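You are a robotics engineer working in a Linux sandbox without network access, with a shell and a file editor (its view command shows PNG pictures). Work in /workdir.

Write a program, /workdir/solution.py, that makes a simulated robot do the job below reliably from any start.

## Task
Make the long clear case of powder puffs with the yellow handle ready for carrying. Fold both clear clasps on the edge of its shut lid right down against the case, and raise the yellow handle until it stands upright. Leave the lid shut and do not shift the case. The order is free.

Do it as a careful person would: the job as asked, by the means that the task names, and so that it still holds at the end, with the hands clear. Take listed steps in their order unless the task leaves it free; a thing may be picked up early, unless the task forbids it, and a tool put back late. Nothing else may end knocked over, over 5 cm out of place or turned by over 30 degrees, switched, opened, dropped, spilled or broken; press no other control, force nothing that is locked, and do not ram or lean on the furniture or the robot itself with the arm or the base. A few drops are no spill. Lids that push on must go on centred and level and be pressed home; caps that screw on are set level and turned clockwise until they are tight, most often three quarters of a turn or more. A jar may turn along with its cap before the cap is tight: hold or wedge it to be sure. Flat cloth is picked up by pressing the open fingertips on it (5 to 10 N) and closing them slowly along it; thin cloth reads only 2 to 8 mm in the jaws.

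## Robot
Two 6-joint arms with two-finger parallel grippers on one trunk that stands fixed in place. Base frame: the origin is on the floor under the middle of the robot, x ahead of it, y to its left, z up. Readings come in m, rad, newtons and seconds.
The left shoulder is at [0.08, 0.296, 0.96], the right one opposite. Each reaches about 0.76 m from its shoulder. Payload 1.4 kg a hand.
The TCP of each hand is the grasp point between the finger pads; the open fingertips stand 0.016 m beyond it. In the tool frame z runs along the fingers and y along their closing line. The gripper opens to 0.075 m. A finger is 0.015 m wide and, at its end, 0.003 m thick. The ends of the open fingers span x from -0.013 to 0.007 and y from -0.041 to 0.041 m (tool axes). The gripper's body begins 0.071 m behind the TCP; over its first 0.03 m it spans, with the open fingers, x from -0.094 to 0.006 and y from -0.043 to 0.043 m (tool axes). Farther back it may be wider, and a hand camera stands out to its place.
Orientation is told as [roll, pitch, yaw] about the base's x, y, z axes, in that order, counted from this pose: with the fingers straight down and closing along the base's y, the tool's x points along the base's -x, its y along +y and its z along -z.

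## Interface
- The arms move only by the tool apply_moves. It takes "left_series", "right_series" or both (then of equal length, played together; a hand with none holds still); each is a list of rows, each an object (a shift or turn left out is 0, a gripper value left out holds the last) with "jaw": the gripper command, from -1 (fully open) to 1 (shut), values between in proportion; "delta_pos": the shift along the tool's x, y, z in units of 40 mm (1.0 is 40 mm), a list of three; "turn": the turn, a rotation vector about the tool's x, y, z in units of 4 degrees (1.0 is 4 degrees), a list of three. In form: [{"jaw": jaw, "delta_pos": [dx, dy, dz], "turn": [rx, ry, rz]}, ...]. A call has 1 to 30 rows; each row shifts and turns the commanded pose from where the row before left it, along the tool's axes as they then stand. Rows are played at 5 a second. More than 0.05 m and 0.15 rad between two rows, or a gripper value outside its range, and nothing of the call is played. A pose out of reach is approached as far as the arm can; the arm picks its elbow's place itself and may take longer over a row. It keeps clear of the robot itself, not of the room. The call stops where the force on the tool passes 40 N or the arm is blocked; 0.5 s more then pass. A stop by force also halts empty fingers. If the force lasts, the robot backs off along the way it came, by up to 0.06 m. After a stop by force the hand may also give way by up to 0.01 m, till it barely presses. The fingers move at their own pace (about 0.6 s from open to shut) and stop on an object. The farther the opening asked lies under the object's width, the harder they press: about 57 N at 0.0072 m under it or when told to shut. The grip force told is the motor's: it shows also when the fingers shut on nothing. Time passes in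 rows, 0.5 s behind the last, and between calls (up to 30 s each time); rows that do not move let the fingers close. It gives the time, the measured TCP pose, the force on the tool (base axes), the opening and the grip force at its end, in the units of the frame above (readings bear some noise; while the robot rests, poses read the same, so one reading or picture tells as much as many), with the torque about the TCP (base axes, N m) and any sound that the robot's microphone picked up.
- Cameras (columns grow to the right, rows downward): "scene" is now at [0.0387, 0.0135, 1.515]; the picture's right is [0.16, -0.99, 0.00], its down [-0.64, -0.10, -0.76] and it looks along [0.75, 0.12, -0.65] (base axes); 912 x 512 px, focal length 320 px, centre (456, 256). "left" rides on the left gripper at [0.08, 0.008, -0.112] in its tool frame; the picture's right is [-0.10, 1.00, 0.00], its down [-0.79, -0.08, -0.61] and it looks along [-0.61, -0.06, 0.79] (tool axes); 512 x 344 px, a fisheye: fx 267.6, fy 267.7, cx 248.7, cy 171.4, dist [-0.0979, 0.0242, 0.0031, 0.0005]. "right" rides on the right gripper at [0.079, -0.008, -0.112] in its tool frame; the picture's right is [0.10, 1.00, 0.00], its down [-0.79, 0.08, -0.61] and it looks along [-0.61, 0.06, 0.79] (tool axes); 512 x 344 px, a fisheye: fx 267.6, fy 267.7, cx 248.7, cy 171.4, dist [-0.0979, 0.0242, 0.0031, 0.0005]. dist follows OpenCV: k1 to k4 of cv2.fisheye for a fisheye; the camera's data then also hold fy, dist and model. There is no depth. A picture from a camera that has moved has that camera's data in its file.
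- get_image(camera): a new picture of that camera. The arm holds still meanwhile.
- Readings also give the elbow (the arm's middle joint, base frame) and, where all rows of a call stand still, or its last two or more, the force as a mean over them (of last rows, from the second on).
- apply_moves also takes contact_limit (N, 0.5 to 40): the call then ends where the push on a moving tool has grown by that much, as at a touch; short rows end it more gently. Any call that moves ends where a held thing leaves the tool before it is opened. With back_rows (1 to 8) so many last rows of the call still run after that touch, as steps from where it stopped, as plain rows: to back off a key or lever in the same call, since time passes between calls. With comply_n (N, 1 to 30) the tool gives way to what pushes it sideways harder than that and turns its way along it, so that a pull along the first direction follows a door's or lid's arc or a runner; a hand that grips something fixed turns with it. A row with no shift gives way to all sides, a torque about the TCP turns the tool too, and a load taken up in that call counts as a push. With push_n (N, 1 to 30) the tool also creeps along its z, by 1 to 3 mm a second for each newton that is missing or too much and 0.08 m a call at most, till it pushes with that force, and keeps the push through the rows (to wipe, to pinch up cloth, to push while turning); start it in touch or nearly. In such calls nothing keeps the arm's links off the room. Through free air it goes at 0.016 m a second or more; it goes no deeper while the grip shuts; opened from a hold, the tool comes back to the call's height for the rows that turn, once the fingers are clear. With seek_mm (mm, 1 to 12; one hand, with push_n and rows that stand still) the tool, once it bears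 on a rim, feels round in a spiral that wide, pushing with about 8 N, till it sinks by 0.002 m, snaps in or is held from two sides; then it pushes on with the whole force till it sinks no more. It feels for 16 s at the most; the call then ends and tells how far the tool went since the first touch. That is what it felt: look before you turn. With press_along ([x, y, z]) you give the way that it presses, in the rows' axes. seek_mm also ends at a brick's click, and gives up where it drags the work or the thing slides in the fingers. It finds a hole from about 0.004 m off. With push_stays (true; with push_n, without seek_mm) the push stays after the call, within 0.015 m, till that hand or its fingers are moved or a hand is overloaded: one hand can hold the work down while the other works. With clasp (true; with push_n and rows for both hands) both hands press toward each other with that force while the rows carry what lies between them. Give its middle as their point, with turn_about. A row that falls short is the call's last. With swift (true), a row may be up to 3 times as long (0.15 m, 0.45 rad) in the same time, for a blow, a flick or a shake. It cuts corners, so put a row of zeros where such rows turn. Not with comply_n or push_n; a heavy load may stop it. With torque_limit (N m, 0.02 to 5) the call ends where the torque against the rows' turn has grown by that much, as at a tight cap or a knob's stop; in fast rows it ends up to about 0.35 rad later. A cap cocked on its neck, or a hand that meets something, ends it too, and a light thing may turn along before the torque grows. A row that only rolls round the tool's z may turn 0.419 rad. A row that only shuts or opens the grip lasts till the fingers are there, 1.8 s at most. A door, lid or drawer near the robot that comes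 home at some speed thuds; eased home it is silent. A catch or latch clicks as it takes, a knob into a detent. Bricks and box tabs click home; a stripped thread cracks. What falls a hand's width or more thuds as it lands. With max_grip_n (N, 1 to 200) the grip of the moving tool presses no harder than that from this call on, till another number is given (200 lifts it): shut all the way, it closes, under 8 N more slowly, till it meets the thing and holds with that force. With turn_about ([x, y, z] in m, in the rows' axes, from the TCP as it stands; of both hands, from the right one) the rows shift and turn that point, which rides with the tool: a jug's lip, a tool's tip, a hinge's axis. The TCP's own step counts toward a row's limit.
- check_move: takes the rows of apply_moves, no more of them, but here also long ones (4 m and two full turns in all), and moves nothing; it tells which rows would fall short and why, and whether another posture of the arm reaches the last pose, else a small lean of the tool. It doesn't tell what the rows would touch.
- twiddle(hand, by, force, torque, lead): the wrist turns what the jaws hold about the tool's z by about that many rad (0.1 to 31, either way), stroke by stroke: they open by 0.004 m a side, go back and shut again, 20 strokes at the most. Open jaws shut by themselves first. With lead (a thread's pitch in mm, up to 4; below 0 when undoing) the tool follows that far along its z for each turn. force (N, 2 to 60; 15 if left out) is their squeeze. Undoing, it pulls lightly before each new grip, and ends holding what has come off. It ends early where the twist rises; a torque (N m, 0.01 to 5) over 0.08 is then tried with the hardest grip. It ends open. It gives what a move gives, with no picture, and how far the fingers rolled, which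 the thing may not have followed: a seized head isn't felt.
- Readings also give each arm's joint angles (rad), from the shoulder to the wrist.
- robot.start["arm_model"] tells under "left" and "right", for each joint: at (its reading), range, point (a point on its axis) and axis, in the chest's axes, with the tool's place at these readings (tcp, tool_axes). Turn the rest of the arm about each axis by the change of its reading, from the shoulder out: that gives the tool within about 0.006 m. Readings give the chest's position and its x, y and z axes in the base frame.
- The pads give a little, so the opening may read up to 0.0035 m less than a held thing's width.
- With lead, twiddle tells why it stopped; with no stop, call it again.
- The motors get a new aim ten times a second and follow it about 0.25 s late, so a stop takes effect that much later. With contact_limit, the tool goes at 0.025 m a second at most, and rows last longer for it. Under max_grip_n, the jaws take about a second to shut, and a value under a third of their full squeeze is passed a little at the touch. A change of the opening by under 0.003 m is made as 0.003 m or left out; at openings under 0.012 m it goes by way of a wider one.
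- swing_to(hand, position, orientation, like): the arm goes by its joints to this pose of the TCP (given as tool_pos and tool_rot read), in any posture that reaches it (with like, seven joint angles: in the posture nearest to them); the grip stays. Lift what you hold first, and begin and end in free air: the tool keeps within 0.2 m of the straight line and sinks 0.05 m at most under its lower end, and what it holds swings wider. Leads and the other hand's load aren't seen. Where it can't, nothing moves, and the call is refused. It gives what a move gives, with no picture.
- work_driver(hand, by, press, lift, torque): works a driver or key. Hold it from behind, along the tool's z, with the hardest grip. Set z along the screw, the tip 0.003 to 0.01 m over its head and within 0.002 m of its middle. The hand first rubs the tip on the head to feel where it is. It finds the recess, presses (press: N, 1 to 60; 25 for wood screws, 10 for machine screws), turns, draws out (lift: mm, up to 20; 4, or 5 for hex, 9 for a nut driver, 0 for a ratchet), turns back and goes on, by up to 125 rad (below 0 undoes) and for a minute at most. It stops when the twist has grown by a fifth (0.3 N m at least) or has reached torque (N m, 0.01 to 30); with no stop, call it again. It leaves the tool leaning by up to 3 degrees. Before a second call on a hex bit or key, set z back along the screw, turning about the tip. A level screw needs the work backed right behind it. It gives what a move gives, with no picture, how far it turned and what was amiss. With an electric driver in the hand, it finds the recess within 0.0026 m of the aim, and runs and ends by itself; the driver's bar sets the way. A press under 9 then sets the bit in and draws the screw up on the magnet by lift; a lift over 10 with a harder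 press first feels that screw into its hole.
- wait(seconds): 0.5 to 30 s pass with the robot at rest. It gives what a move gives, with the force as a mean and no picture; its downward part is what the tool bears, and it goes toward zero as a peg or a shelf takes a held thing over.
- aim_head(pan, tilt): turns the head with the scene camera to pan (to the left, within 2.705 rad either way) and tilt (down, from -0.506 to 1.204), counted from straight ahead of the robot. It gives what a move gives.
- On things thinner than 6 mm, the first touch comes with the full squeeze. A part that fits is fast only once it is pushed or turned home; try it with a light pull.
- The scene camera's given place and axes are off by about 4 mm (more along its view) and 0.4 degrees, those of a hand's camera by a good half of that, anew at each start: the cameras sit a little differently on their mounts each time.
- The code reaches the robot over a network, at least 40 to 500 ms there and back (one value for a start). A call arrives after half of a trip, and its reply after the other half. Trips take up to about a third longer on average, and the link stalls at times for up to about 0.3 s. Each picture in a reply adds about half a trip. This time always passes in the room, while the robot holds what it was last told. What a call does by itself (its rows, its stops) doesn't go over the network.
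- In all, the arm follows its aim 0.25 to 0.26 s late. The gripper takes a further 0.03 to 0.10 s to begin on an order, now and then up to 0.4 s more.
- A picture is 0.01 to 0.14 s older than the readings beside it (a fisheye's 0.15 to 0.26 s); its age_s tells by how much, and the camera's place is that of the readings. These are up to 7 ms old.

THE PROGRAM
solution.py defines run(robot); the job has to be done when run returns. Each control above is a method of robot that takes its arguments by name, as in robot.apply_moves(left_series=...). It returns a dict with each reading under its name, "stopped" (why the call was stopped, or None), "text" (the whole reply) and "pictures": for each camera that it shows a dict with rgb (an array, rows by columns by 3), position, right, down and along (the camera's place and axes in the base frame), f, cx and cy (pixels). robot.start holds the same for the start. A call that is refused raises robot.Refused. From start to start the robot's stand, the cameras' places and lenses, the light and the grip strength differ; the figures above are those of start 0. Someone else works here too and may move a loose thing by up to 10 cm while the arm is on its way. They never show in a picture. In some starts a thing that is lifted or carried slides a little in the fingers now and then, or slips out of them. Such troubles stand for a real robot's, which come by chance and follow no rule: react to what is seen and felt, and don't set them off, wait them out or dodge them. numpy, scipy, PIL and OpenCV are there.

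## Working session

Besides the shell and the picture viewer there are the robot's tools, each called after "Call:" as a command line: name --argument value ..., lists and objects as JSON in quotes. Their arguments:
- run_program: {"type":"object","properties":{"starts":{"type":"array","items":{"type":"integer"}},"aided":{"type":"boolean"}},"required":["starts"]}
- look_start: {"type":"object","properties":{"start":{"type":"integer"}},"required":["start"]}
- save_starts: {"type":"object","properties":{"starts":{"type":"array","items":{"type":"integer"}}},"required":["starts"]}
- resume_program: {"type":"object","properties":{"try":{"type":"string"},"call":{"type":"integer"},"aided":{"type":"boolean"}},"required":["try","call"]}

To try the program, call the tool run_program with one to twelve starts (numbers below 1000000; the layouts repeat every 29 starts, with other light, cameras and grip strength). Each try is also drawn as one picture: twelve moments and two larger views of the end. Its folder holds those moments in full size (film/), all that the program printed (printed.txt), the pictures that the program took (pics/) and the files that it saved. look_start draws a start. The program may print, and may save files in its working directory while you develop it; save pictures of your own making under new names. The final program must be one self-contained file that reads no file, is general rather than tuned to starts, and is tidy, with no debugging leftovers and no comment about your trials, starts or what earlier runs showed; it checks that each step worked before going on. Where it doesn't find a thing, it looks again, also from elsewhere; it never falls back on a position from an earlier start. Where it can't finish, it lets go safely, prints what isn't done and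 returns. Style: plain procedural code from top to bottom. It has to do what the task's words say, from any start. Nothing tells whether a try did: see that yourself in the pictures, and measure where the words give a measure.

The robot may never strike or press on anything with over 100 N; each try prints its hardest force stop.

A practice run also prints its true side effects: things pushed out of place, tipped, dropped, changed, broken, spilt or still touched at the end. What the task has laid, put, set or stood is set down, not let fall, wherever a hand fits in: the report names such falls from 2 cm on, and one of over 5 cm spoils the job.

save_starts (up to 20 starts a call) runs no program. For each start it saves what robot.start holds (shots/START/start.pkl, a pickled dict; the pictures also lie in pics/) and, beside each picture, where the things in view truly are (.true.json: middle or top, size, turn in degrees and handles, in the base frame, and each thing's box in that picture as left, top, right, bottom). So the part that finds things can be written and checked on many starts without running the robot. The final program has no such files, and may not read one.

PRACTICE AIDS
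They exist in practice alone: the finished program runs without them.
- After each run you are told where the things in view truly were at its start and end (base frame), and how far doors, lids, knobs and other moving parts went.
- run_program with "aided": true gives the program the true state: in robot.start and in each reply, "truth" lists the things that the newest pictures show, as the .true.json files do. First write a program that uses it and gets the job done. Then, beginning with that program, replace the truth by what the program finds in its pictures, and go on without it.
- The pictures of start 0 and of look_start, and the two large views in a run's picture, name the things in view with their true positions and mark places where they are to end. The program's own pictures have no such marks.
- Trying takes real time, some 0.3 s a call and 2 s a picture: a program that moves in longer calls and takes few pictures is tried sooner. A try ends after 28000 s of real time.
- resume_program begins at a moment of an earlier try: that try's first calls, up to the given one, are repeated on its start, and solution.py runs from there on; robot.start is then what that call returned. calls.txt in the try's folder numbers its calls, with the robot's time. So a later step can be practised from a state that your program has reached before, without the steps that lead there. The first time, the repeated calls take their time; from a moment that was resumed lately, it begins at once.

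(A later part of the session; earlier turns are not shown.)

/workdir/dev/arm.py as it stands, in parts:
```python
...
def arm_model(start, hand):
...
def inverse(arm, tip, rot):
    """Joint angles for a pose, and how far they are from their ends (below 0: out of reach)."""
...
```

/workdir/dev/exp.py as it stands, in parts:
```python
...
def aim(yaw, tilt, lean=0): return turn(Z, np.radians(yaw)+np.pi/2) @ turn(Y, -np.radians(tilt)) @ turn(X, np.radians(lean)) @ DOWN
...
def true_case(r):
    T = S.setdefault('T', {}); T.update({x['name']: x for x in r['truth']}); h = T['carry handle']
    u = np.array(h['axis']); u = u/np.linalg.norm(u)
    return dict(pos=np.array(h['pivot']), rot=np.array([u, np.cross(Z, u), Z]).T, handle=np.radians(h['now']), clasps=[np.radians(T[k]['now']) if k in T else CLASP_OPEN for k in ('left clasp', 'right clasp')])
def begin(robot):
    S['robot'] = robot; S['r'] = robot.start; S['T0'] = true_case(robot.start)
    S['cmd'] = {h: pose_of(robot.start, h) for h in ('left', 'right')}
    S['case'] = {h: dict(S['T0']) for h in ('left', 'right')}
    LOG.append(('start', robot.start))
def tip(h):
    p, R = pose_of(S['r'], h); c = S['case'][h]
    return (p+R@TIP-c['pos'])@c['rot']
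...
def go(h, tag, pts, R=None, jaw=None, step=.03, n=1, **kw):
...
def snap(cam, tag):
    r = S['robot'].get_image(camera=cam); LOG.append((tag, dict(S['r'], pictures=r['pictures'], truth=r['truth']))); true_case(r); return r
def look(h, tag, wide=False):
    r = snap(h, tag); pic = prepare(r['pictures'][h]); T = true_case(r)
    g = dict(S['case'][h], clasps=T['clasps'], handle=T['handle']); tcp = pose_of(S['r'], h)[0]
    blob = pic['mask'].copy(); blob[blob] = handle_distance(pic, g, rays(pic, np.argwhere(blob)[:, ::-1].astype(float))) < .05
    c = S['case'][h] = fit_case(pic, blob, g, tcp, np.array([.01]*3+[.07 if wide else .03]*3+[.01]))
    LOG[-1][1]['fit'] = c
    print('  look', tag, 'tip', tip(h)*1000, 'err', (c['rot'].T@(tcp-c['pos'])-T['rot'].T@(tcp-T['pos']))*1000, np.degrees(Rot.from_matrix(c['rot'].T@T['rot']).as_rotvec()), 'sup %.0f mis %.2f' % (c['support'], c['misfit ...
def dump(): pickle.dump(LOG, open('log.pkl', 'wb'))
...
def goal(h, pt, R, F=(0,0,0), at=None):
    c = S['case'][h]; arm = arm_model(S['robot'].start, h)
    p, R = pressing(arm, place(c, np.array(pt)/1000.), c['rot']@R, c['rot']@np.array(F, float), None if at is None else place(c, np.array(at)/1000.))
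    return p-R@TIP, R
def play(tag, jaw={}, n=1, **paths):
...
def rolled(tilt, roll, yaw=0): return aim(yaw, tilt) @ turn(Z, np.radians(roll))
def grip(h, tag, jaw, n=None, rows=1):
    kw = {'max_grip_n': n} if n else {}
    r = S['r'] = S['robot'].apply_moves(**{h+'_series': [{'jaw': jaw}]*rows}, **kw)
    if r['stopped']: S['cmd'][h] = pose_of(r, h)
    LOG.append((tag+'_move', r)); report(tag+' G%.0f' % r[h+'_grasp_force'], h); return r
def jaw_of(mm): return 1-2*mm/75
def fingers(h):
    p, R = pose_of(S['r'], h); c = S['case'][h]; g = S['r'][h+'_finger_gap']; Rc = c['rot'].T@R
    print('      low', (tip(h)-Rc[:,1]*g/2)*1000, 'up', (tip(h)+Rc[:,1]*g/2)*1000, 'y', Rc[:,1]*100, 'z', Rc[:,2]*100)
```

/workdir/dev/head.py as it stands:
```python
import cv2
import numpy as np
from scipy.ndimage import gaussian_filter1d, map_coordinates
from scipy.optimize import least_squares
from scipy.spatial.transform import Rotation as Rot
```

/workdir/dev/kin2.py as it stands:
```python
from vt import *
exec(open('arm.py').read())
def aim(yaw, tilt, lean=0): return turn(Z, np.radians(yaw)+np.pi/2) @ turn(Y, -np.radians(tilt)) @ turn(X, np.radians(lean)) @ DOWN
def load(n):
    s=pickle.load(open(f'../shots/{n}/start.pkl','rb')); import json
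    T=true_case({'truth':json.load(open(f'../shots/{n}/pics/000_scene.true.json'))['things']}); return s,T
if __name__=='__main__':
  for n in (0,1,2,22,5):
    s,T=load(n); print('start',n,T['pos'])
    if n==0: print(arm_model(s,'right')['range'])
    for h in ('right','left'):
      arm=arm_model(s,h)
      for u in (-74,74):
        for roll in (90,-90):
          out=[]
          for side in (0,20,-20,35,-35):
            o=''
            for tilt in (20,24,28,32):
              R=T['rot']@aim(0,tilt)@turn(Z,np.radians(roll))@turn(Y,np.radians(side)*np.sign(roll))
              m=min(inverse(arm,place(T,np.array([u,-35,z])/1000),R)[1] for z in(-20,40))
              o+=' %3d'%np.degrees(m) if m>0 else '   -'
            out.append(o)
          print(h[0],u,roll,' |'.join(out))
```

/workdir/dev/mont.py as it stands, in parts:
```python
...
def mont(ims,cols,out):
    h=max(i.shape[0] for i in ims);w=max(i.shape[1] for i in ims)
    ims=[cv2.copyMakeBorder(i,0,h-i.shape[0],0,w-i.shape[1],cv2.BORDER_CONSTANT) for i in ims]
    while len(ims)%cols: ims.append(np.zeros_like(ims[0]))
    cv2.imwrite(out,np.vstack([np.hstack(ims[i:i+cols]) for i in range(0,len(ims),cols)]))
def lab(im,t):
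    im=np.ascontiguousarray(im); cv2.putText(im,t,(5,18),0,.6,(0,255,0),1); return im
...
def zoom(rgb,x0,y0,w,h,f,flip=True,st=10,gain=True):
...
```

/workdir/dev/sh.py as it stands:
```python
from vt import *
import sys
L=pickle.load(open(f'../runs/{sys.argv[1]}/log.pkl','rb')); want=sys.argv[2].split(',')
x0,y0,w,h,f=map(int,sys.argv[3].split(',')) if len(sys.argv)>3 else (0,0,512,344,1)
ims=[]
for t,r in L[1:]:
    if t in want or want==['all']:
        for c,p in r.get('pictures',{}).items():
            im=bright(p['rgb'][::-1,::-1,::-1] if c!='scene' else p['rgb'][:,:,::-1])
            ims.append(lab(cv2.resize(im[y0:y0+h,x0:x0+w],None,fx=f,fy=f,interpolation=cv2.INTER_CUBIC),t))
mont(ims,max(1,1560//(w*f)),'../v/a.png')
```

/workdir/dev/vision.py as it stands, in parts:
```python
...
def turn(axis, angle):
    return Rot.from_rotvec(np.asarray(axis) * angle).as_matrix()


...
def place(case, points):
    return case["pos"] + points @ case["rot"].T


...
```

View /workdir/v/a.png

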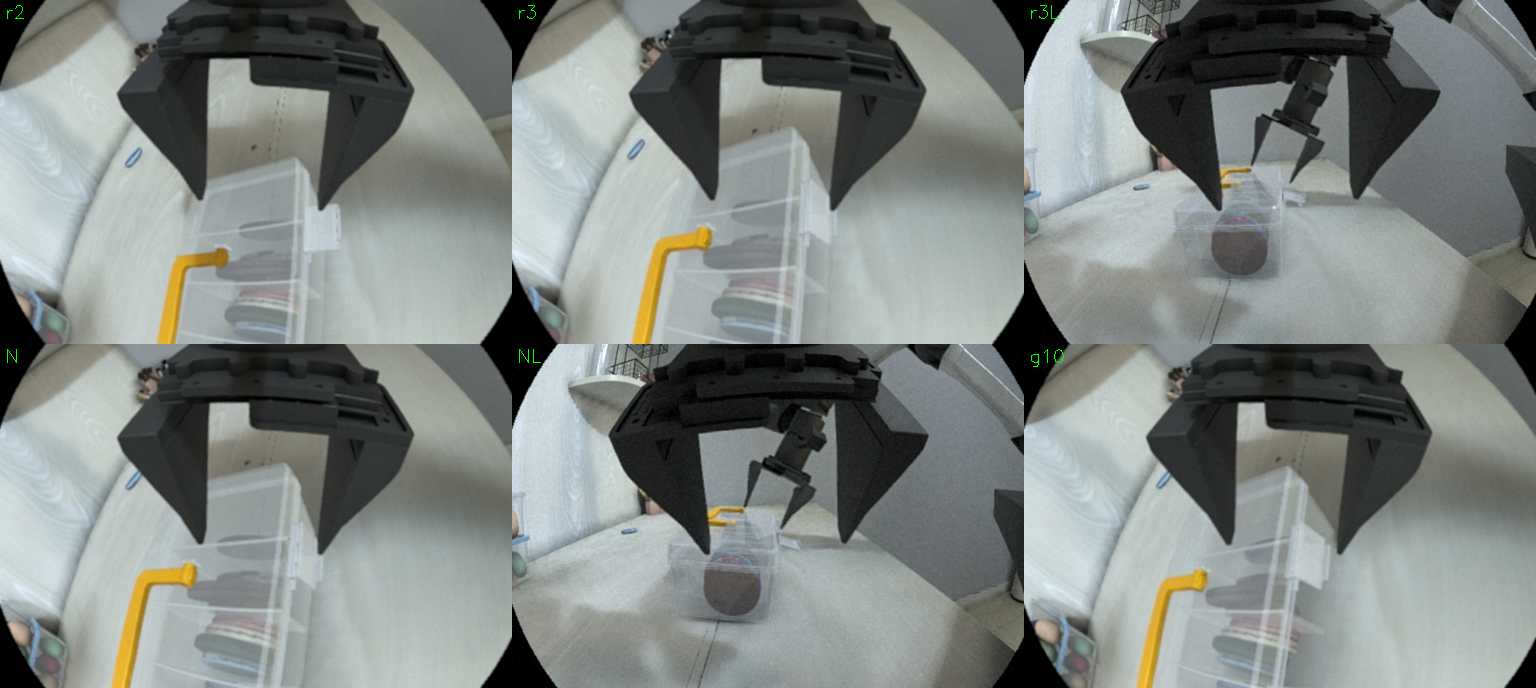

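```bash
cd /workdir/dev; cat > z1.py <<'E'
from vt import *
import sys
L=dict(pickle.load(open(f'../runs/{sys.argv[1]}/log.pkl','rb')))
ims=[]
for a in sys.argv[2:]:
    t,x,y,w,h,f=a.split(','); p=list(L[t]['pictures'].values())[0]
    ims.append(lab(zoom(p['rgb'],int(x),int(y),int(w),int(h),int(f),st=20),t))
mont(ims,3,'../v/a.png')
E
python3 z1.py 013_start1 r2,280,170,85,100,6 r3,270,165,85,100,6 N,260,160,85,100,6 g10,255,160,85,100,6 back,250,160,85,100,6 NL,220,145,85,100,6
```

```text
(no output)
```

View /workdir/v/a.png

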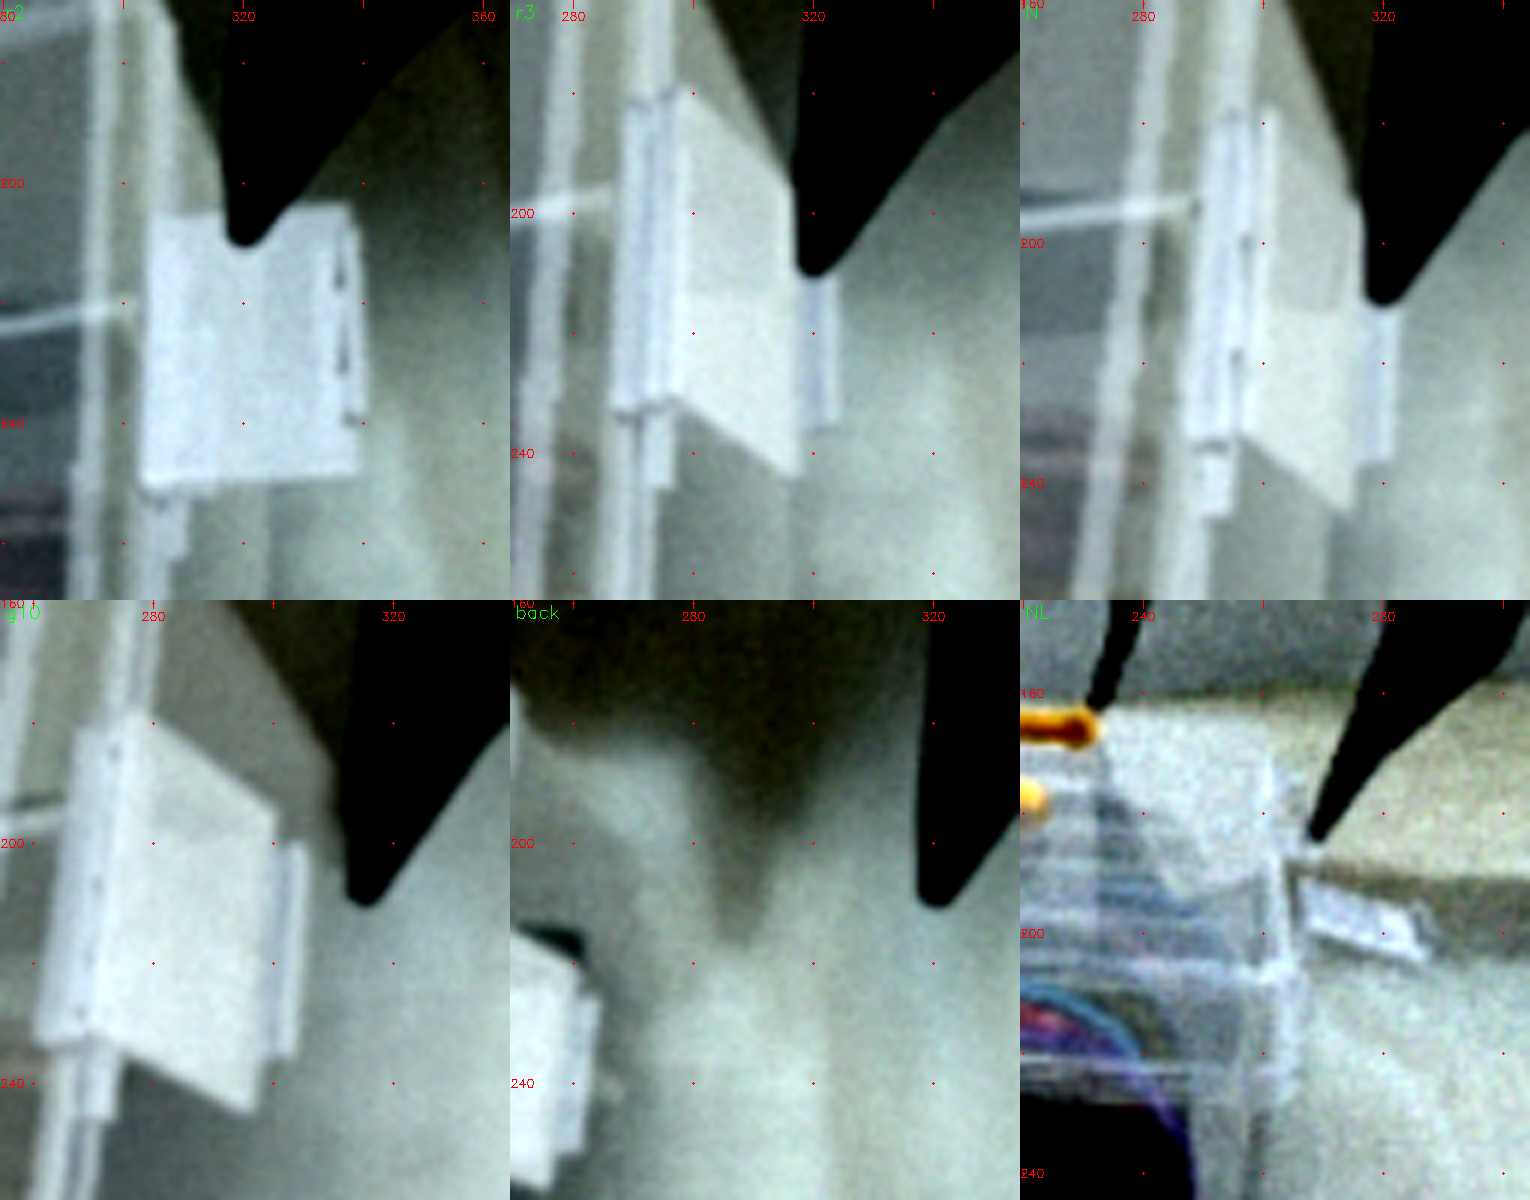

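```bash
cd /workdir/dev; cat > e9.py <<'E'
def run(robot):
    begin(robot)
    go('right', 'r0', [60,-130,80], aim(0,40)); look('right', 'r0', True)
    go('left', 'l0', [-200,-70,40], aim(-90,50))
    R = rolled(26, 90); g = 72; y = R[:,1]*g/2
    u = 74
    go('right', 'r1', np.array([u,-75,30])+y, R, jaw=jaw_of(g)); look('right', 'r1')
    go('right', 'r2', np.array([u,-68,-3])+y); look('right', 'r2'); fingers('right')
    go('right', 'r3', [np.array([u,-67,-22])+y, np.array([u,-63,-34])+y], step=.005); snap('right', 'r3'); snap('left', 'r3L'); fingers('right')
    go('right', 'r4', [np.array([u,-67,-22])+y, np.array([u,-74,-22])+y, np.array([u,-68,-43])+y], step=.005); snap('right', 'r4'); snap('left', 'r4L'); fingers('right')
    P = tip('right')*1000
    for N in (6, 15):
        play(f'N{N}', n=4, right=[goal('right', P, R, (0,0,-N), P+y)]); fingers('right')
    snap('right', 'N'); snap('left', 'NL')
    for n in (10, 20, 30, 40, 200):
        r = grip('right', f'g{n}', jaw_of(52), n, 3); fingers('right'); s = r['stopped']; r = snap('right', f'g{n}')
        if true_case(r)['clasps'][u>0] < .03 or s: break
    snap('left', 'gL')
    grip('right', 'open', jaw_of(g))
    play('up', n=10, right=[goal('right', P+[0,-3,3], R)])
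    go('right', 'back', np.array([u,-80,30])+y); look('right', 'back'); snap('left', 'endL')
    dump()
E
cat head.py vision.py arm.py exp.py e9.py > ../solution.py
```

```text
(no output)
```

Call:
run_program --starts '[1]' --aided true

```text
start 1: the program ran to its end; ended at 37 s after 33 calls; force stops 0; side effects: none; picture: runs/014_start1/film.png
truly, at the start (base frame, m): left clasp middle [0.42, 0.029, 0.817], turned to 74.8 degrees (shut 0.0, open 100.0); right clasp middle [0.524, -0.075, 0.817], turned to 74.8 degrees (shut 0.0, open 100.0); carry handle middle [0.537, 0.042, 0.829], turned to -0.0 degrees (shut 0.0, open 90.0); stained powder puff middle [0.425, 0.101, 0.779]; powder puff middle [0.433, 0.093, 0.778]; powder puff middle [0.443, 0.09, 0.779]; powder puff middle [0.449, 0.085, 0.78]; powder puff middle [0.457, 0.068, 0.777]; powder puff middle [0.466, 0.066, 0.776]; powder puff middle [0.472, 0.061, 0.78]; powder puff middle [0.475, 0.051, 0.777]; powder puff middle [0.49, 0.048, 0.778]; puff case lid middle [0.516, 0.021, 0.822], turned to -0.0 degrees (shut 0.0, open 184.0); powder puff middle [0.49, 0.036, 0.777]; powder puff middle [0.508, 0.033, 0.779]; powder puff middle [0.508, 0.021, 0.777]
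truly, at the end (base frame, m): left clasp middle [0.42, 0.029, 0.817], turned to 74.7 degrees (shut 0.0, open 100.0); right clasp middle [0.53, -0.07, 0.807], turned to -0.0 degrees (shut 0.0, open 100.0); carry handle middle [0.537, 0.042, 0.829], turned to -0.0 degrees (shut 0.0, open 90.0); puff case lid middle [0.517, 0.022, 0.822], turned to -0.0 degrees (shut 0.0, open 184.0); powder puff middle [0.562, -0.021, 0.782]; powder puff middle [0.583, -0.053, 0.778]; stained powder puff middle [0.548, -0.022, 0.777]; powder puff middle [0.565, -0.035, 0.775]; powder puff middle [0.536, -0.013, 0.776]; powder puff middle [0.531, -0.007, 0.777]; powder puff middle [0.528, 0.003, 0.778]; stained powder puff middle [0.425, 0.101, 0.779]; powder puff middle [0.52, 0.009, 0.775]; powder puff middle [0.434, 0.093, 0.778]; powder puff middle [0.508, 0.021, 0.777]; puff case middle [0.515, 0.02, 0.779], turned -45.0 degrees
truly, parts that move: left clasp turns from 0 (shut) to 100 (open) degrees: 74.8 at the start, 74.7 to 74.8 on the way, 74.7 at the end; right clasp turns from 0 (shut) to 100 (open) degrees: 74.8 at the start, -0 to 74.8 on the way, -0 at the end; carry handle turns from 0 (shut) to 90 (open) degrees: -0 at the start, -0 to -0 on the way, -0 at the end; puff case lid turns from 0 (shut) to 184 (open) degrees: -0 at the start, -0 to -0 on the way, -0 at the end
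cmd [ 74.  -30.6 -18.2] tip [ 74.7 -30.4 -11.5] F [-0.2  0.2  1.4] gap 72.1 | case [0. 0. 0.] 0.0 H -0 [74.8 17.4]
      low [ 74.8 -62.6 -27.8] up [74.7  1.7  4.7] y [-0.1 89.2 45.1] z [  4.3  45.1 -89.1]
r4 r t16 cmd [ 74.  -35.6 -27.2] tip [ 73.8 -35.7 -20.3] F [-2.  -3.1  2.5] gap 72.1 | case [0. 0. 0.] 0.0 H -0 [74.8 17.3]
      low [ 73.7 -67.9 -36.6] up [73.9 -3.6 -4.1] y [ 0.4 89.3 45. ] z [  4.3  45.  -89.2]
N6 r t18 cmd [ 67.5 -66.2 -56.2] tip [ 75.1 -38.1 -21.4] F [-0.9 -0.4  4.8] gap 72.1 | case [0. 0. 0.] 0.0 H -0 [74.8 17.3]
      low [ 75.  -70.7 -36.8] up [75.2 -5.5 -6. ] y [ 0.2 90.4 42.7] z [  2.6  42.6 -90.4]
N15 r t19 cmd [  55.8 -117.2 -101.3] tip [ 73.8 -41.  -25.3] F [-3.3 -4.3 14.3] gap 72.4 | case [0. 0. 0.] 0.0 H -0 [74.8 17.3]
      low [ 73.7 -74.  -40.3] up [ 73.9  -8.1 -10.2] y [ 0.3 91.  41.5] z [  1.9  41.5 -91. ]
g10 G13 r t26 cmd [  55.8 -117.2 -101.3] tip [ 74.3 -38.8 -24.4] F [-2.1  1.7 14.1] gap 66.5 | case [0. 0. 0.] 0.0 H -0 [74.8  9.2]
      low [ 74.2 -68.9 -38.5] up [ 74.3  -8.7 -10.2] y [ 0.  90.5 42.6] z [  1.5  42.6 -90.5]
g20 G16 r t27 cmd [  55.8 -117.2 -101.3] tip [ 74.2 -38.9 -24.3] F [-3.3 -2.5 13.9] gap 66.5 | case [0. 0. 0.] 0.0 H -0 [74.8  9.5]
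      low [ 74.2 -69.  -38.3] up [ 74.2  -8.7 -10.3] y [-0.  90.7 42.1] z [  1.4  42.1 -90.7]
g30 G25 r t28 cmd [  55.8 -117.2 -101.3] tip [ 74.2 -38.7 -24.2] F [ 0.7  0.8 14.6] gap 65.5 | case [0. 0. 0.] 0.0 H -0 [74.8  8.2]
      low [ 74.2 -68.4 -38.1] up [ 74.1  -9.1 -10.3] y [-0.2 90.6 42.4] z [  1.4  42.4 -90.5]
g40 G10 r t30 cmd [  55.8 -117.2 -101.3] tip [ 74.5 -38.7 -21.8] F [-1.8 -1.9 14.5] gap 54.2 | case [0. 0. 0.] 0.0 H -0 [74.8  2.4]
      low [ 74.5 -63.2 -33.4] up [ 74.4 -14.2 -10.3] y [-0.1 90.4 42.7] z [  1.   42.7 -90.4]
g200 G10 r t31 cmd [  55.8 -117.2 -101.3] tip [ 74.5 -38.7 -21.8] F [-1.9 -1.1 15.5] gap 54.2 | case [0. 0. 0.] 0.0 H -0 [74.7  2.3]
      low [ 74.5 -63.2 -33.4] up [ 74.4 -14.2 -10.3] y [-0.1 90.4 42.7] z [  1.   42.7 -90.4]
open G3 r t33 cmd [  55.8 -117.2 -101.3] tip [ 73.2 -45.3 -25.2] F [-0.6 -1.1 15.5] gap 72.4 | case [0.  1.4 0. ] 0.0 H -0 [74.7 -0. ] heard: click
up r t36 cmd [ 73.8 -38.7 -17.3] tip [ 73.8 -40.5 -17.7] F [-2.7 -6.1  0.2] gap 72.1 | case [0.  1.4 0. ] 0.0 H -0 [74.7 -0. ]
back r t37 cmd [ 74.  -47.6  45.8] tip [ 72.5 -51.   37. ] F [ 3.5  7.1 -0.5] gap 72.1 | case [0.  1.4 0. ] 0.0 H -0 [74.7 -0. ]
  look back tip [ 72.2 -51.9  35.2] err [ 0.1 -2.6 -3. ] [ 1.1  1.6 -2.9] sup 43 mis 0.53 H -0 [74.7 -0. ]
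```

```bash
cd /workdir/dev; python3 z1.py 014_start1 r3,260,165,85,100,6 N,260,165,85,100,6 g10,255,160,85,100,6 g30,255,160,85,100,6 g40,250,160,85,100,6 back,235,170,85,100,6; cp ../v/a.png ../v/b.png; python3 sh.py 014_start1 N,g30,g40,NL,gL,endL 130,100,256,172,2
```

```text
(no output)
```

View /workdir/v/a.png

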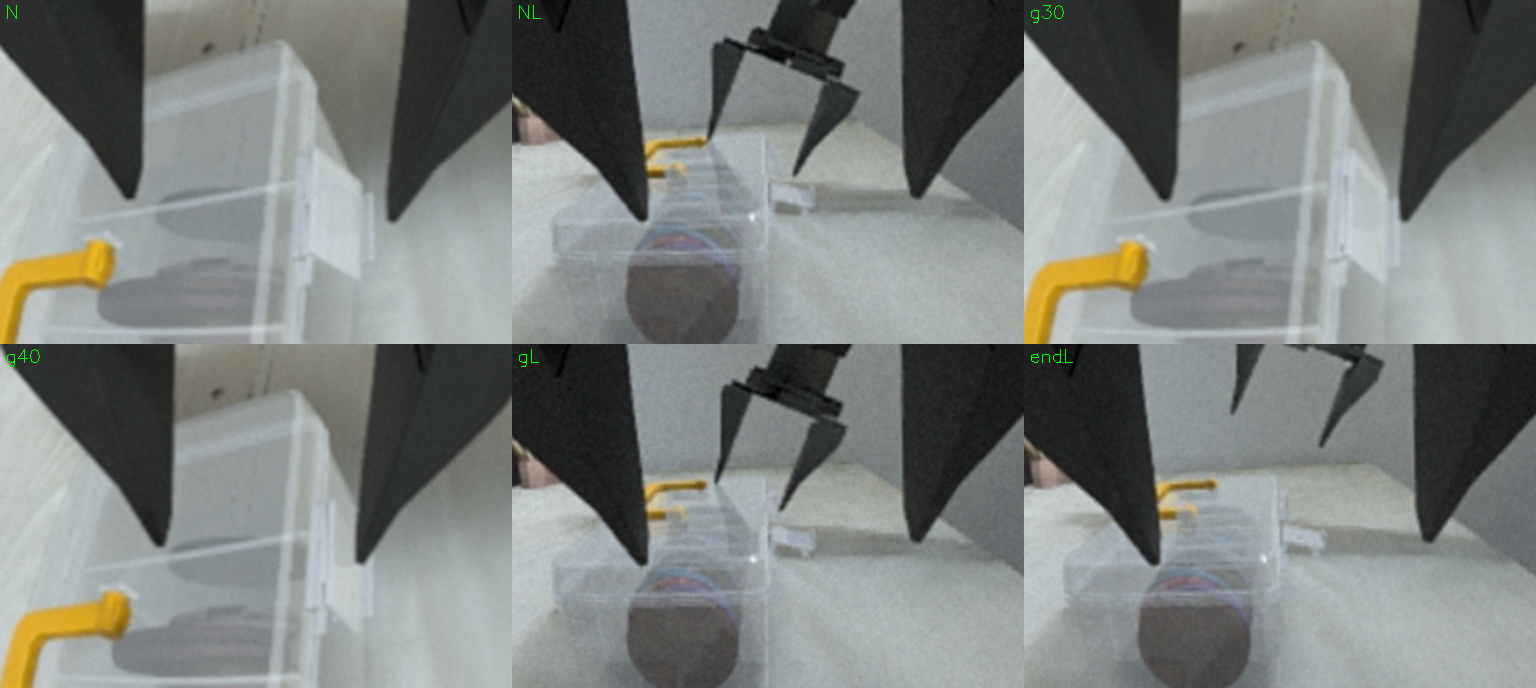

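View /workdir/v/b.png

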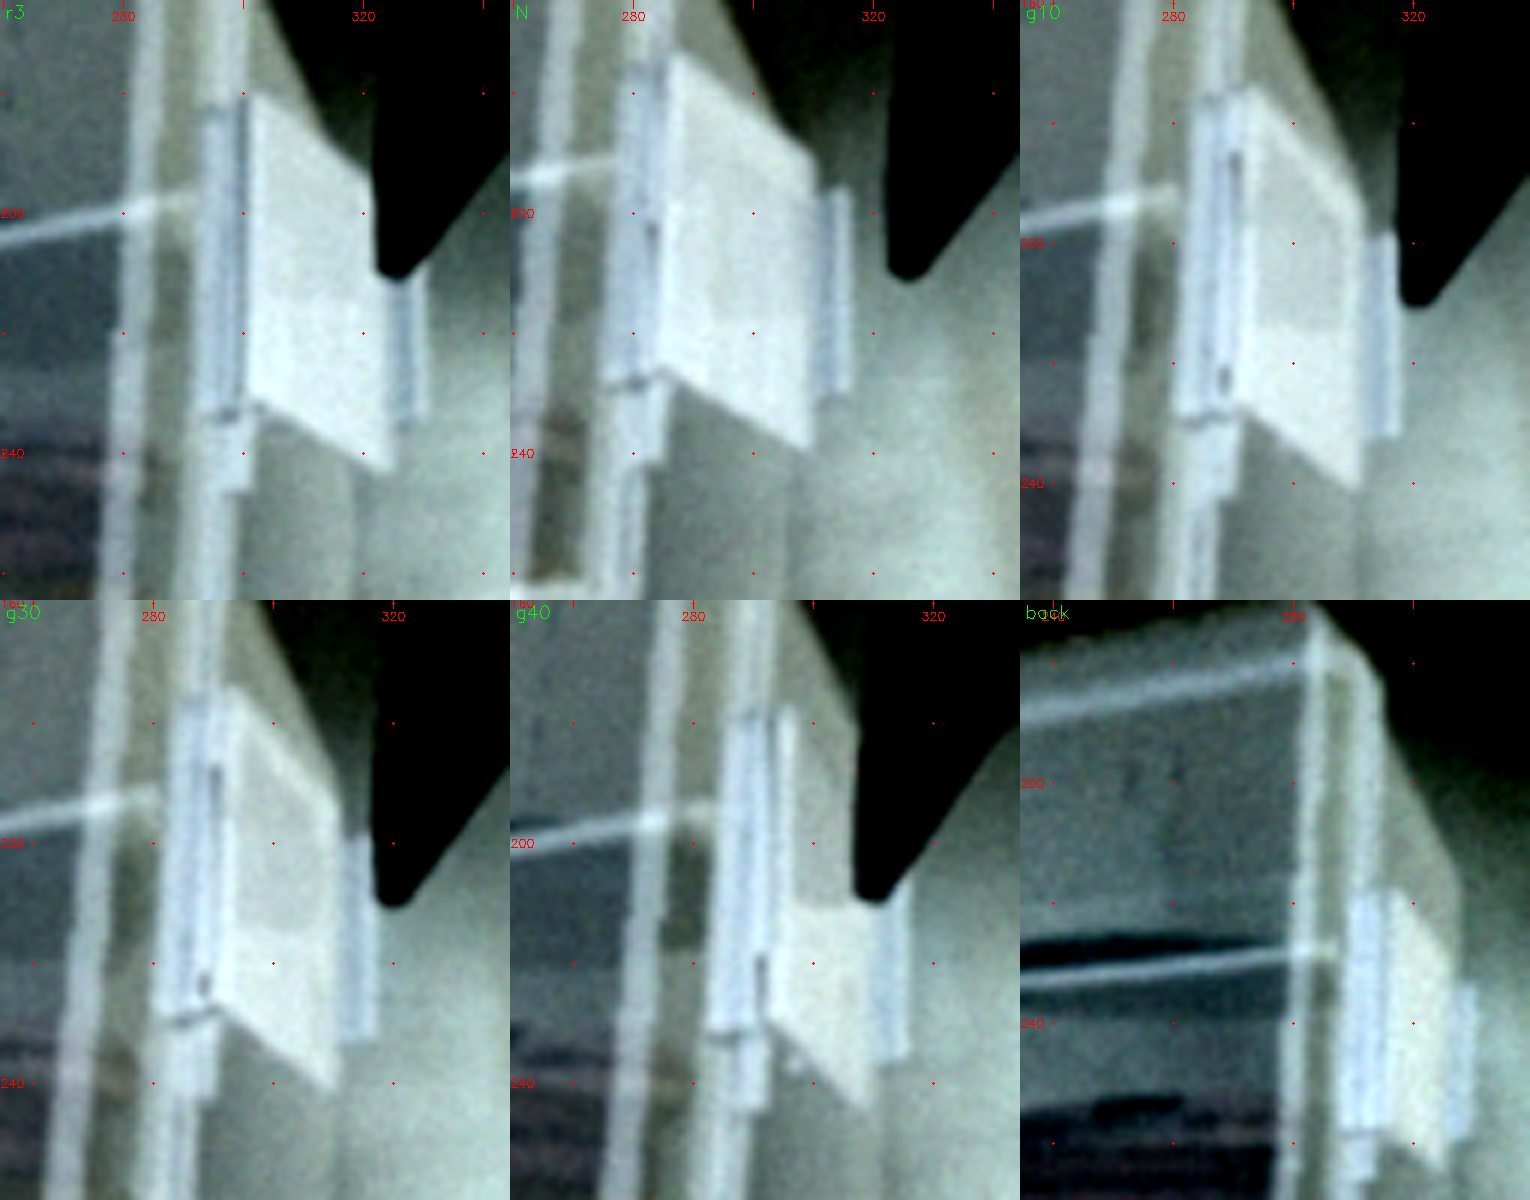

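```bash
cd /workdir/dev; cat > e10.py <<'E'
def run(robot):
    begin(robot)
    go('right', 'r0', [120,-130,60], aim(0,40))
    go('left', 'l0', [-100,0,80], aim(-90,40)); look('left', 'l0', True)
    R = aim(-90,35)
    go('left', 'l1', [0,36,40], R, jaw=jaw_of(28)); look('left', 'l1')
    go('left', 'l2', [0,36,8], R, step=.01); look('left', 'l2')
    go('left', 'l3', [0,36,-12], R, step=.005); look('left', 'l3')
    grip('left', 'g', 1, 10, 3); snap('left', 'g')
    for a in (10, 20, 30, 45, 60, 75, 90, 100):
        go('left', f'a{a}', [0,36*np.cos(np.radians(a)),36*np.sin(np.radians(a))], step=.004); snap('left', f'a{a}'); snap('right', f'a{a}R')
    grip('left', 'o', jaw_of(30))
    go('left', 'up', [-40,0,90]); look('left', 'up'); robot.wait(seconds=10); look('left', 'up2')
    dump()
E
cat head.py vision.py arm.py exp.py e10.py > ../solution.py
```

```text
(no output)
```

Call:
run_program --starts '[1]' --aided true

```text
start 1: the program ran to its end; ended at 41 s after 40 calls; force stops 0; side effects: none; picture: runs/015_start1/film.png
truly, at the start (base frame, m): left clasp middle [0.42, 0.029, 0.817], turned to 74.8 degrees (shut 0.0, open 100.0); right clasp middle [0.524, -0.075, 0.817], turned to 74.8 degrees (shut 0.0, open 100.0); carry handle middle [0.537, 0.042, 0.829], turned to -0.0 degrees (shut 0.0, open 90.0); stained powder puff middle [0.425, 0.101, 0.779]; powder puff middle [0.433, 0.093, 0.778]; powder puff middle [0.443, 0.09, 0.779]; powder puff middle [0.449, 0.085, 0.78]; powder puff middle [0.457, 0.068, 0.777]; powder puff middle [0.466, 0.066, 0.776]; powder puff middle [0.472, 0.061, 0.78]; powder puff middle [0.475, 0.051, 0.777]; powder puff middle [0.49, 0.048, 0.778]; puff case lid middle [0.516,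 0.021, 0.822], turned to -0.0 degrees (shut 0.0, open 184.0); powder puff middle [0.49, 0.036, 0.777]; powder puff middle [0.508, 0.033, 0.779]; powder puff middle [0.508, 0.021, 0.777]
truly, at the end (base frame, m): left clasp middle [0.378, 0.011, 0.816], turned to 73.0 degrees (shut 0.0, open 100.0); right clasp middle [0.482, -0.094, 0.816], turned to 73.0 degrees (shut 0.0, open 100.0); carry handle middle [0.495, 0.023, 0.829], turned to -0.0 degrees (shut 0.0, open 90.0); puff case lid middle [0.475, 0.003, 0.822], turned to -0.0 degrees (shut 0.0, open 184.0); powder puff middle [0.449, 0.031, 0.778]; powder puff middle [0.465, 0.013, 0.779]; powder puff middle [0.432, 0.043, 0.78]; powder puff middle [0.449, 0.019, 0.777]; powder puff middle [0.434, 0.033, 0.777]; powder puff middle [0.467, 0.003, 0.777]; powder puff middle [0.426, 0.049, 0.776]; powder puff middle [0.54, -0.071, 0.778]; powder puff middle [0.416, 0.051, 0.777]; powder puff middle [0.408, 0.067, 0.78]; puff case middle [0.473, 0.001, 0.779], turned -45.0 degrees; powder puff middle [0.486, -0.015, 0.778]
truly, parts that move: left clasp turns from 0 (shut) to 100 (open) degrees: 74.8 at the start, 73 to 74.8 on the way, 73 at the end; right clasp turns from 0 (shut) to 100 (open) degrees: 74.8 at the start, 73 to 74.8 on the way, 73 at the end; carry handle turns from 0 (shut) to 90 (open) degrees: -0 at the start, -0 to 24.9 on the way, -0 at the end; puff case lid turns from 0 (shut) to 184 (open) degrees: -0 at the start, -0 to 27.5 on the way, -0 at the end
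0.   80.] tip [-98.2   0.7  86.1] F [-1.1 -0.9  1.1] gap 74.9 | case [0. 0. 0.] 0.0 H -0 [74.8 74.8]
  look l0 tip [-104.     9.3   62. ] err [ -4.    8.5 -23.4] [-0.9  6.1  2.7] sup 77 mis 0.50 H -0 [74.8 74.8]
l1 l t7 cmd [-0. 36. 40.] tip [ 0.8 38.2 44.5] F [-2.2 -0.2 -1.7] gap 28.3 | case [0. 0. 0.] 0.0 H -0 [74.8 74.8]
  look l1 tip [-1.7 33.9 54.8] err [ -8.9   9.2 -24.8] [-1.5  6.7  2.7] sup 52 mis 0.51 H -0 [74.8 74.8]
l2 l t9 cmd [-0. 36.  8.] tip [ 2.7 37.3 15.7] F [-0.5 -0.8  2.5] gap 28.3 | case [0. 0. 0.] 0.0 H -0 [74.8 74.8]
  look l2 tip [ 6.8 37.  17.8] err [ -9.5   8.2 -23.5] [-1.1  6.7  2.9] sup 43 mis 0.46 H -0 [74.8 74.8]
l3 l t11 cmd [ -0.  36. -12.] tip [ 2.9 36.7 -3.6] F [-0.4  0.4  2.5] gap 28.3 | case [0. 0. 0.] 0.0 H -0 [74.8 74.8]
  look l3 tip [ 6.6 36.  -3.3] err [ -8.4   6.8 -23. ] [-0.8  6.8  2.6] sup 47 mis 0.46 H -0 [74.8 74.8]
g G24 l t13 cmd [  3.6  35.4 -11.7] tip [ 6.8 36.3 -4.3] F [ 0.2 -0.4  3.1] gap 10.9 | case [-0.7  0.7  0. ] -0.4 H -0 [74.8 74.8]
a10 l t15 cmd [-0.  35.5  6.3] tip [ 2.9 34.8 -1.2] F [ 7.6  1.8 -3.9] gap 10.9 | case [-4.2 -0.   1. ] -0.4 H 1 [74.8 74.8]
a20 l t17 cmd [ 0.  33.8 12.3] tip [ 0.4 34.2  3.3] F [-3.5 -1.8 -2.8] gap 10.9 | case [-7.1 -1.4  6. ] -0.4 H 6 [74.8 74.8]
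a30 l t18 cmd [-0.  31.2 18. ] tip [-0.4 31.6  8.2] F [ 3.4  1.8 -1.7] gap 10.9 | case [-9.9 -1.4 10. ] -0.4 H 11 [74.8 74.8]
a45 l t20 cmd [-0.  25.5 25.5] tip [-1.4 29.1 14.8] F [ 3.2  1.5 -3. ] gap 10.9 | case [-11.3  -2.8  17. ] 0.0 H 20 [74.8 74.8]
a60 l t22 cmd [-0.  18.  31.2] tip [-0.7 21.8 21.9] F [ 5.2  3.5 -2.2] gap 10.9 | case [-11.3  -8.5  24. ] 0.0 H 20 [74.8 74.8]
a75 l t24 cmd [-0.   9.3 34.8] tip [-3.7 12.9 24.4] F [ 5.   2.8 -1.8] gap 10.9 | case [-14.8 -16.3  26. ] -0.4 H 24 [74.8 74.8]
a90 l t25 cmd [-0. -0. 36.] tip [-4.2  3.4 25.3] F [ 7.6  3.6 -0.9] gap 10.9 | case [-15.6 -25.5  26. ] -0.4 H 24 [74.8 74.7]
a100 l t27 cmd [ 0.  -6.3 35.5] tip [-5.3 -3.1 24.4] F [ 4.9  2.3 -0.3] gap 10.9 | case [-17.  -31.1  26. ] -0.4 H 25 [74.8 74.7]
o G0 l t28 cmd [ 0.  -6.3 35.5] tip [-4.9 -4.4 24.5] F [ 2.8  1.5 -1.9] gap 29.7 | case [-16.3 -41.7   0. ] -0.4 H -0 [73. 73.] heard: thud
up l t30 cmd [-40.  -0.  90.] tip [-38.4  -1.5  85.8] F [8.4 2.1 1. ] gap 29.7 | case [-16.3 -41.7   0. ] -0.4 H -0 [73. 73.]
  look up tip [-30.9  46.1  79.1] err [ -5.   11.7 -23.2] [-0.4  6.5  2.5] sup 53 mis 0.50 H -0 [73. 73.]
  look up2 tip [-31.3  46.2  78.8] err [ -5.4  11.8 -23.5] [-0.6  6.6  2.4] sup 53 mis 0.50 H -0 [73. 73.]
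```

```bash
cd /workdir/dev; python3 sh.py 015_start1 l2,g,a20,a45,a90,up,a10R,a45R,a90R 130,90,256,200,2
```

```text
(no output)
```

View /workdir/v/a.png

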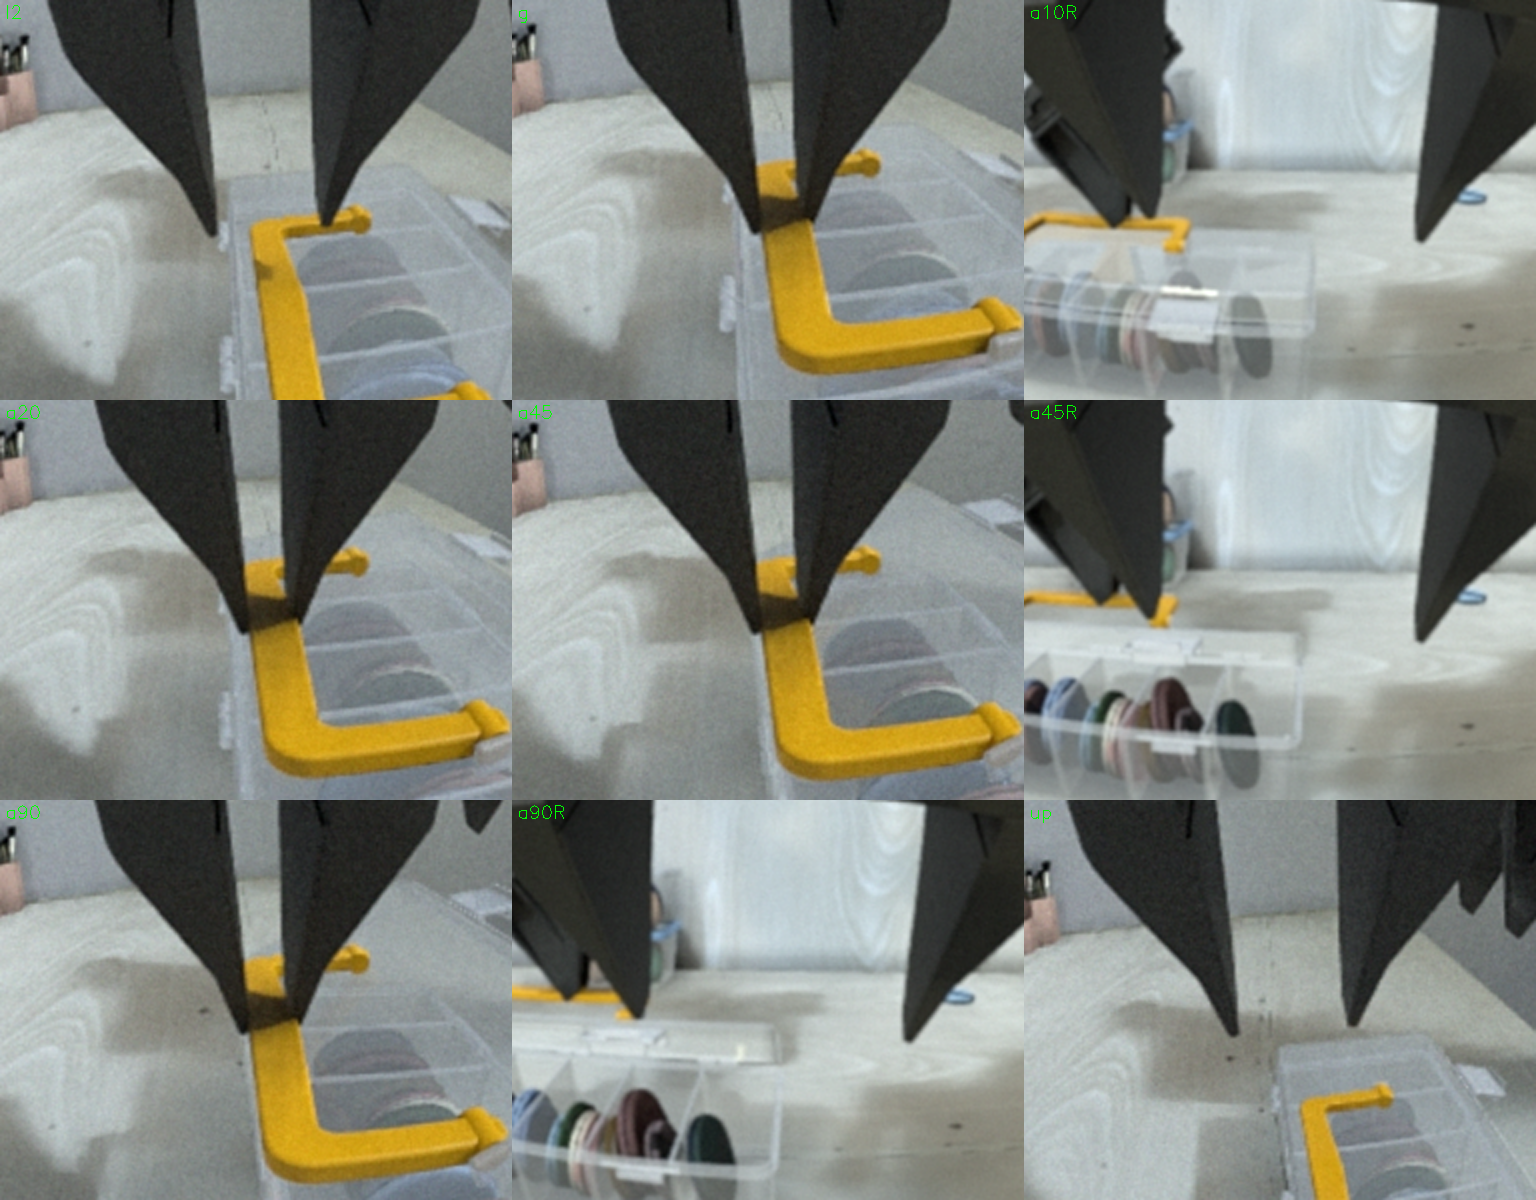

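```bash
cd /workdir/dev; cat > kin3.py <<'E'
from kin2 import *
for n in (0,1,2,22,5):
    s,T=load(n); print('start',n,T['pos'])
    for h in ('right','left'):
      arm=arm_model(s,h)
      for yaw in (-90,90):
        for flip in (0,180):
          out=[]
          for tilt in (-15,0,15,25,35,45,55):
            o=''
            for a in (0,45,90):
              ph=np.radians(a-15); 
              R=T['rot']@turn(X,ph)@aim(yaw,tilt)@turn(Z,np.radians(flip))
              m=inverse(arm,place(T,turn(X,np.radians(a))@np.array([0,.036,-.004])),R)[1]
              o+=' %2d'%np.degrees(m) if m>0 else '  -'
            out.append(o)
          if any(c.isdigit() for c in ''.join(out)) and flip==0: print(h[0],'%4d'%yaw,' |'.join(out))
E
python3 kin3.py
```

```text
start 0 [0.552 0.127 0.829]
r  -90   -  - 32 |  -  - 30 |  -  - 29 |  -  - 28 |  -  - 27 |  -  - 25 |  -  - 23
r   90   -  - 29 |  -  - 28 |  -  - 26 |  -  - 25 |  -  - 23 |  -  - 19 |  -  - 13
l  -90   -  -  - |  -  - 14 |  - 49 23 | 19 67 32 | 45 75 33 | 52 64 22 | 47 56 13
start 1 [0.516 0.021 0.829]
r  -90   - 41 36 |  - 42 30 |  - 37 25 |  - 34 24 |  - 31 25 |  - 28 27 |  - 23 26
r   90   - 27 27 |  - 23 25 |  - 17 23 |  - 12 21 |  -  6 17 |  -  -  9 |  -  -  -
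l  -90   -  -  - |  -  -  - |  - 35 15 | 32 58 21 | 56 69 30 | 59 70 33 | 58 59 21
start 2 [0.552 0.057 0.829]
r  -90   -  - 35 |  - 24 32 |  - 36 31 |  - 34 30 |  - 31 29 |  - 28 28 |  - 23 26
r   90   - 27 27 |  - 23 26 |  - 18 24 |  - 14 22 |  -  - 19 |  -  - 13 |  -  -  -
l  -90   -  -  - |  -  -  - |  - 35 18 |  - 59 26 | 47 73 36 | 56 73 31 | 53 62 20
start 22 [0.481 0.057 0.829]
r  -90   - 42 33 |  - 37 27 |  - 32 24 |  - 29 24 |  - 25 26 |  - 20 25 |  - 13 21
r   90   - 33 28 |  - 28 25 |  - 23 25 |  - 18 24 |  - 13 21 |  -  6 16 |  -  -  5
l  -90   -  -  - |  -  9  - | 21 47 15 | 43 65 21 | 61 68 30 | 58 56 25 | 55 46 12
start 5 [ 0.38  -0.4    0.829]
r  -90   8 54 20 | 14 44  3 | 19 37  - | 21 34  - | 22 33  - | 23 29  - | 21 21  -
r   90  22 26  - | 17 18  - | 11  7  - |  5  -  3 |  -  -  - |  -  -  - |  -  -  -
```

```bash
cd /workdir/dev; cat > e11.py <<'E'
def run(robot):
    begin(robot)
    go('right', 'r0', [100,-110,80], aim(0,40)); look('right', 'r0', True)
    go('left', 'l0', [-100,0,80], aim(-90,40)); look('left', 'l0', True)
    RR = aim(0,40)
    go('right', 'r1', [105,-15,30], RR, jaw=.7); look('right', 'r1')
    R = aim(-90,38)
    go('left', 'l1', [0,36,40], R, jaw=jaw_of(28)); look('left', 'l1')
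    go('right', 'r2', [105,-10,-8], RR, step=.01)
    play('hold', n=8, right=[goal('right', [105,-10,-8], RR, (0,0,-15))])
    go('left', 'l2', [0,36,8], R, step=.01); look('left', 'l2')
    go('left', 'l3', [0,36,-12], R, step=.005); look('left', 'l3')
    grip('left', 'g', jaw_of(8), 20, 3); snap('left', 'g')
    for a in (15, 30, 45, 60, 75, 85, 92):
        Q = turn(X, np.radians(a))
        go('left', f'a{a}', Q@[0,36,-4]+[0,0,5], Q@R, step=.004); fingers('left'); snap('left', f'a{a}'); snap('right', f'a{a}R')
        if a in (75, 85):
            grip('left', 'o', jaw_of(17)); snap('left', f'o{a}'); grip('left', 'g', jaw_of(8), 20, 3)
    grip('left', 'o', jaw_of(30))
    go('left', 'up', [-40,-50,50]); look('left', 'up'); robot.wait(seconds=10); look('left', 'up2')
    play('rel', n=8, right=[goal('right', [105,-10,0], RR)])
    go('right', 'r3', [80,-100,60]); look('right', 'r3')
    dump()
E
cat head.py vision.py arm.py exp.py e11.py > ../solution.py
```

```text
(no output)
```

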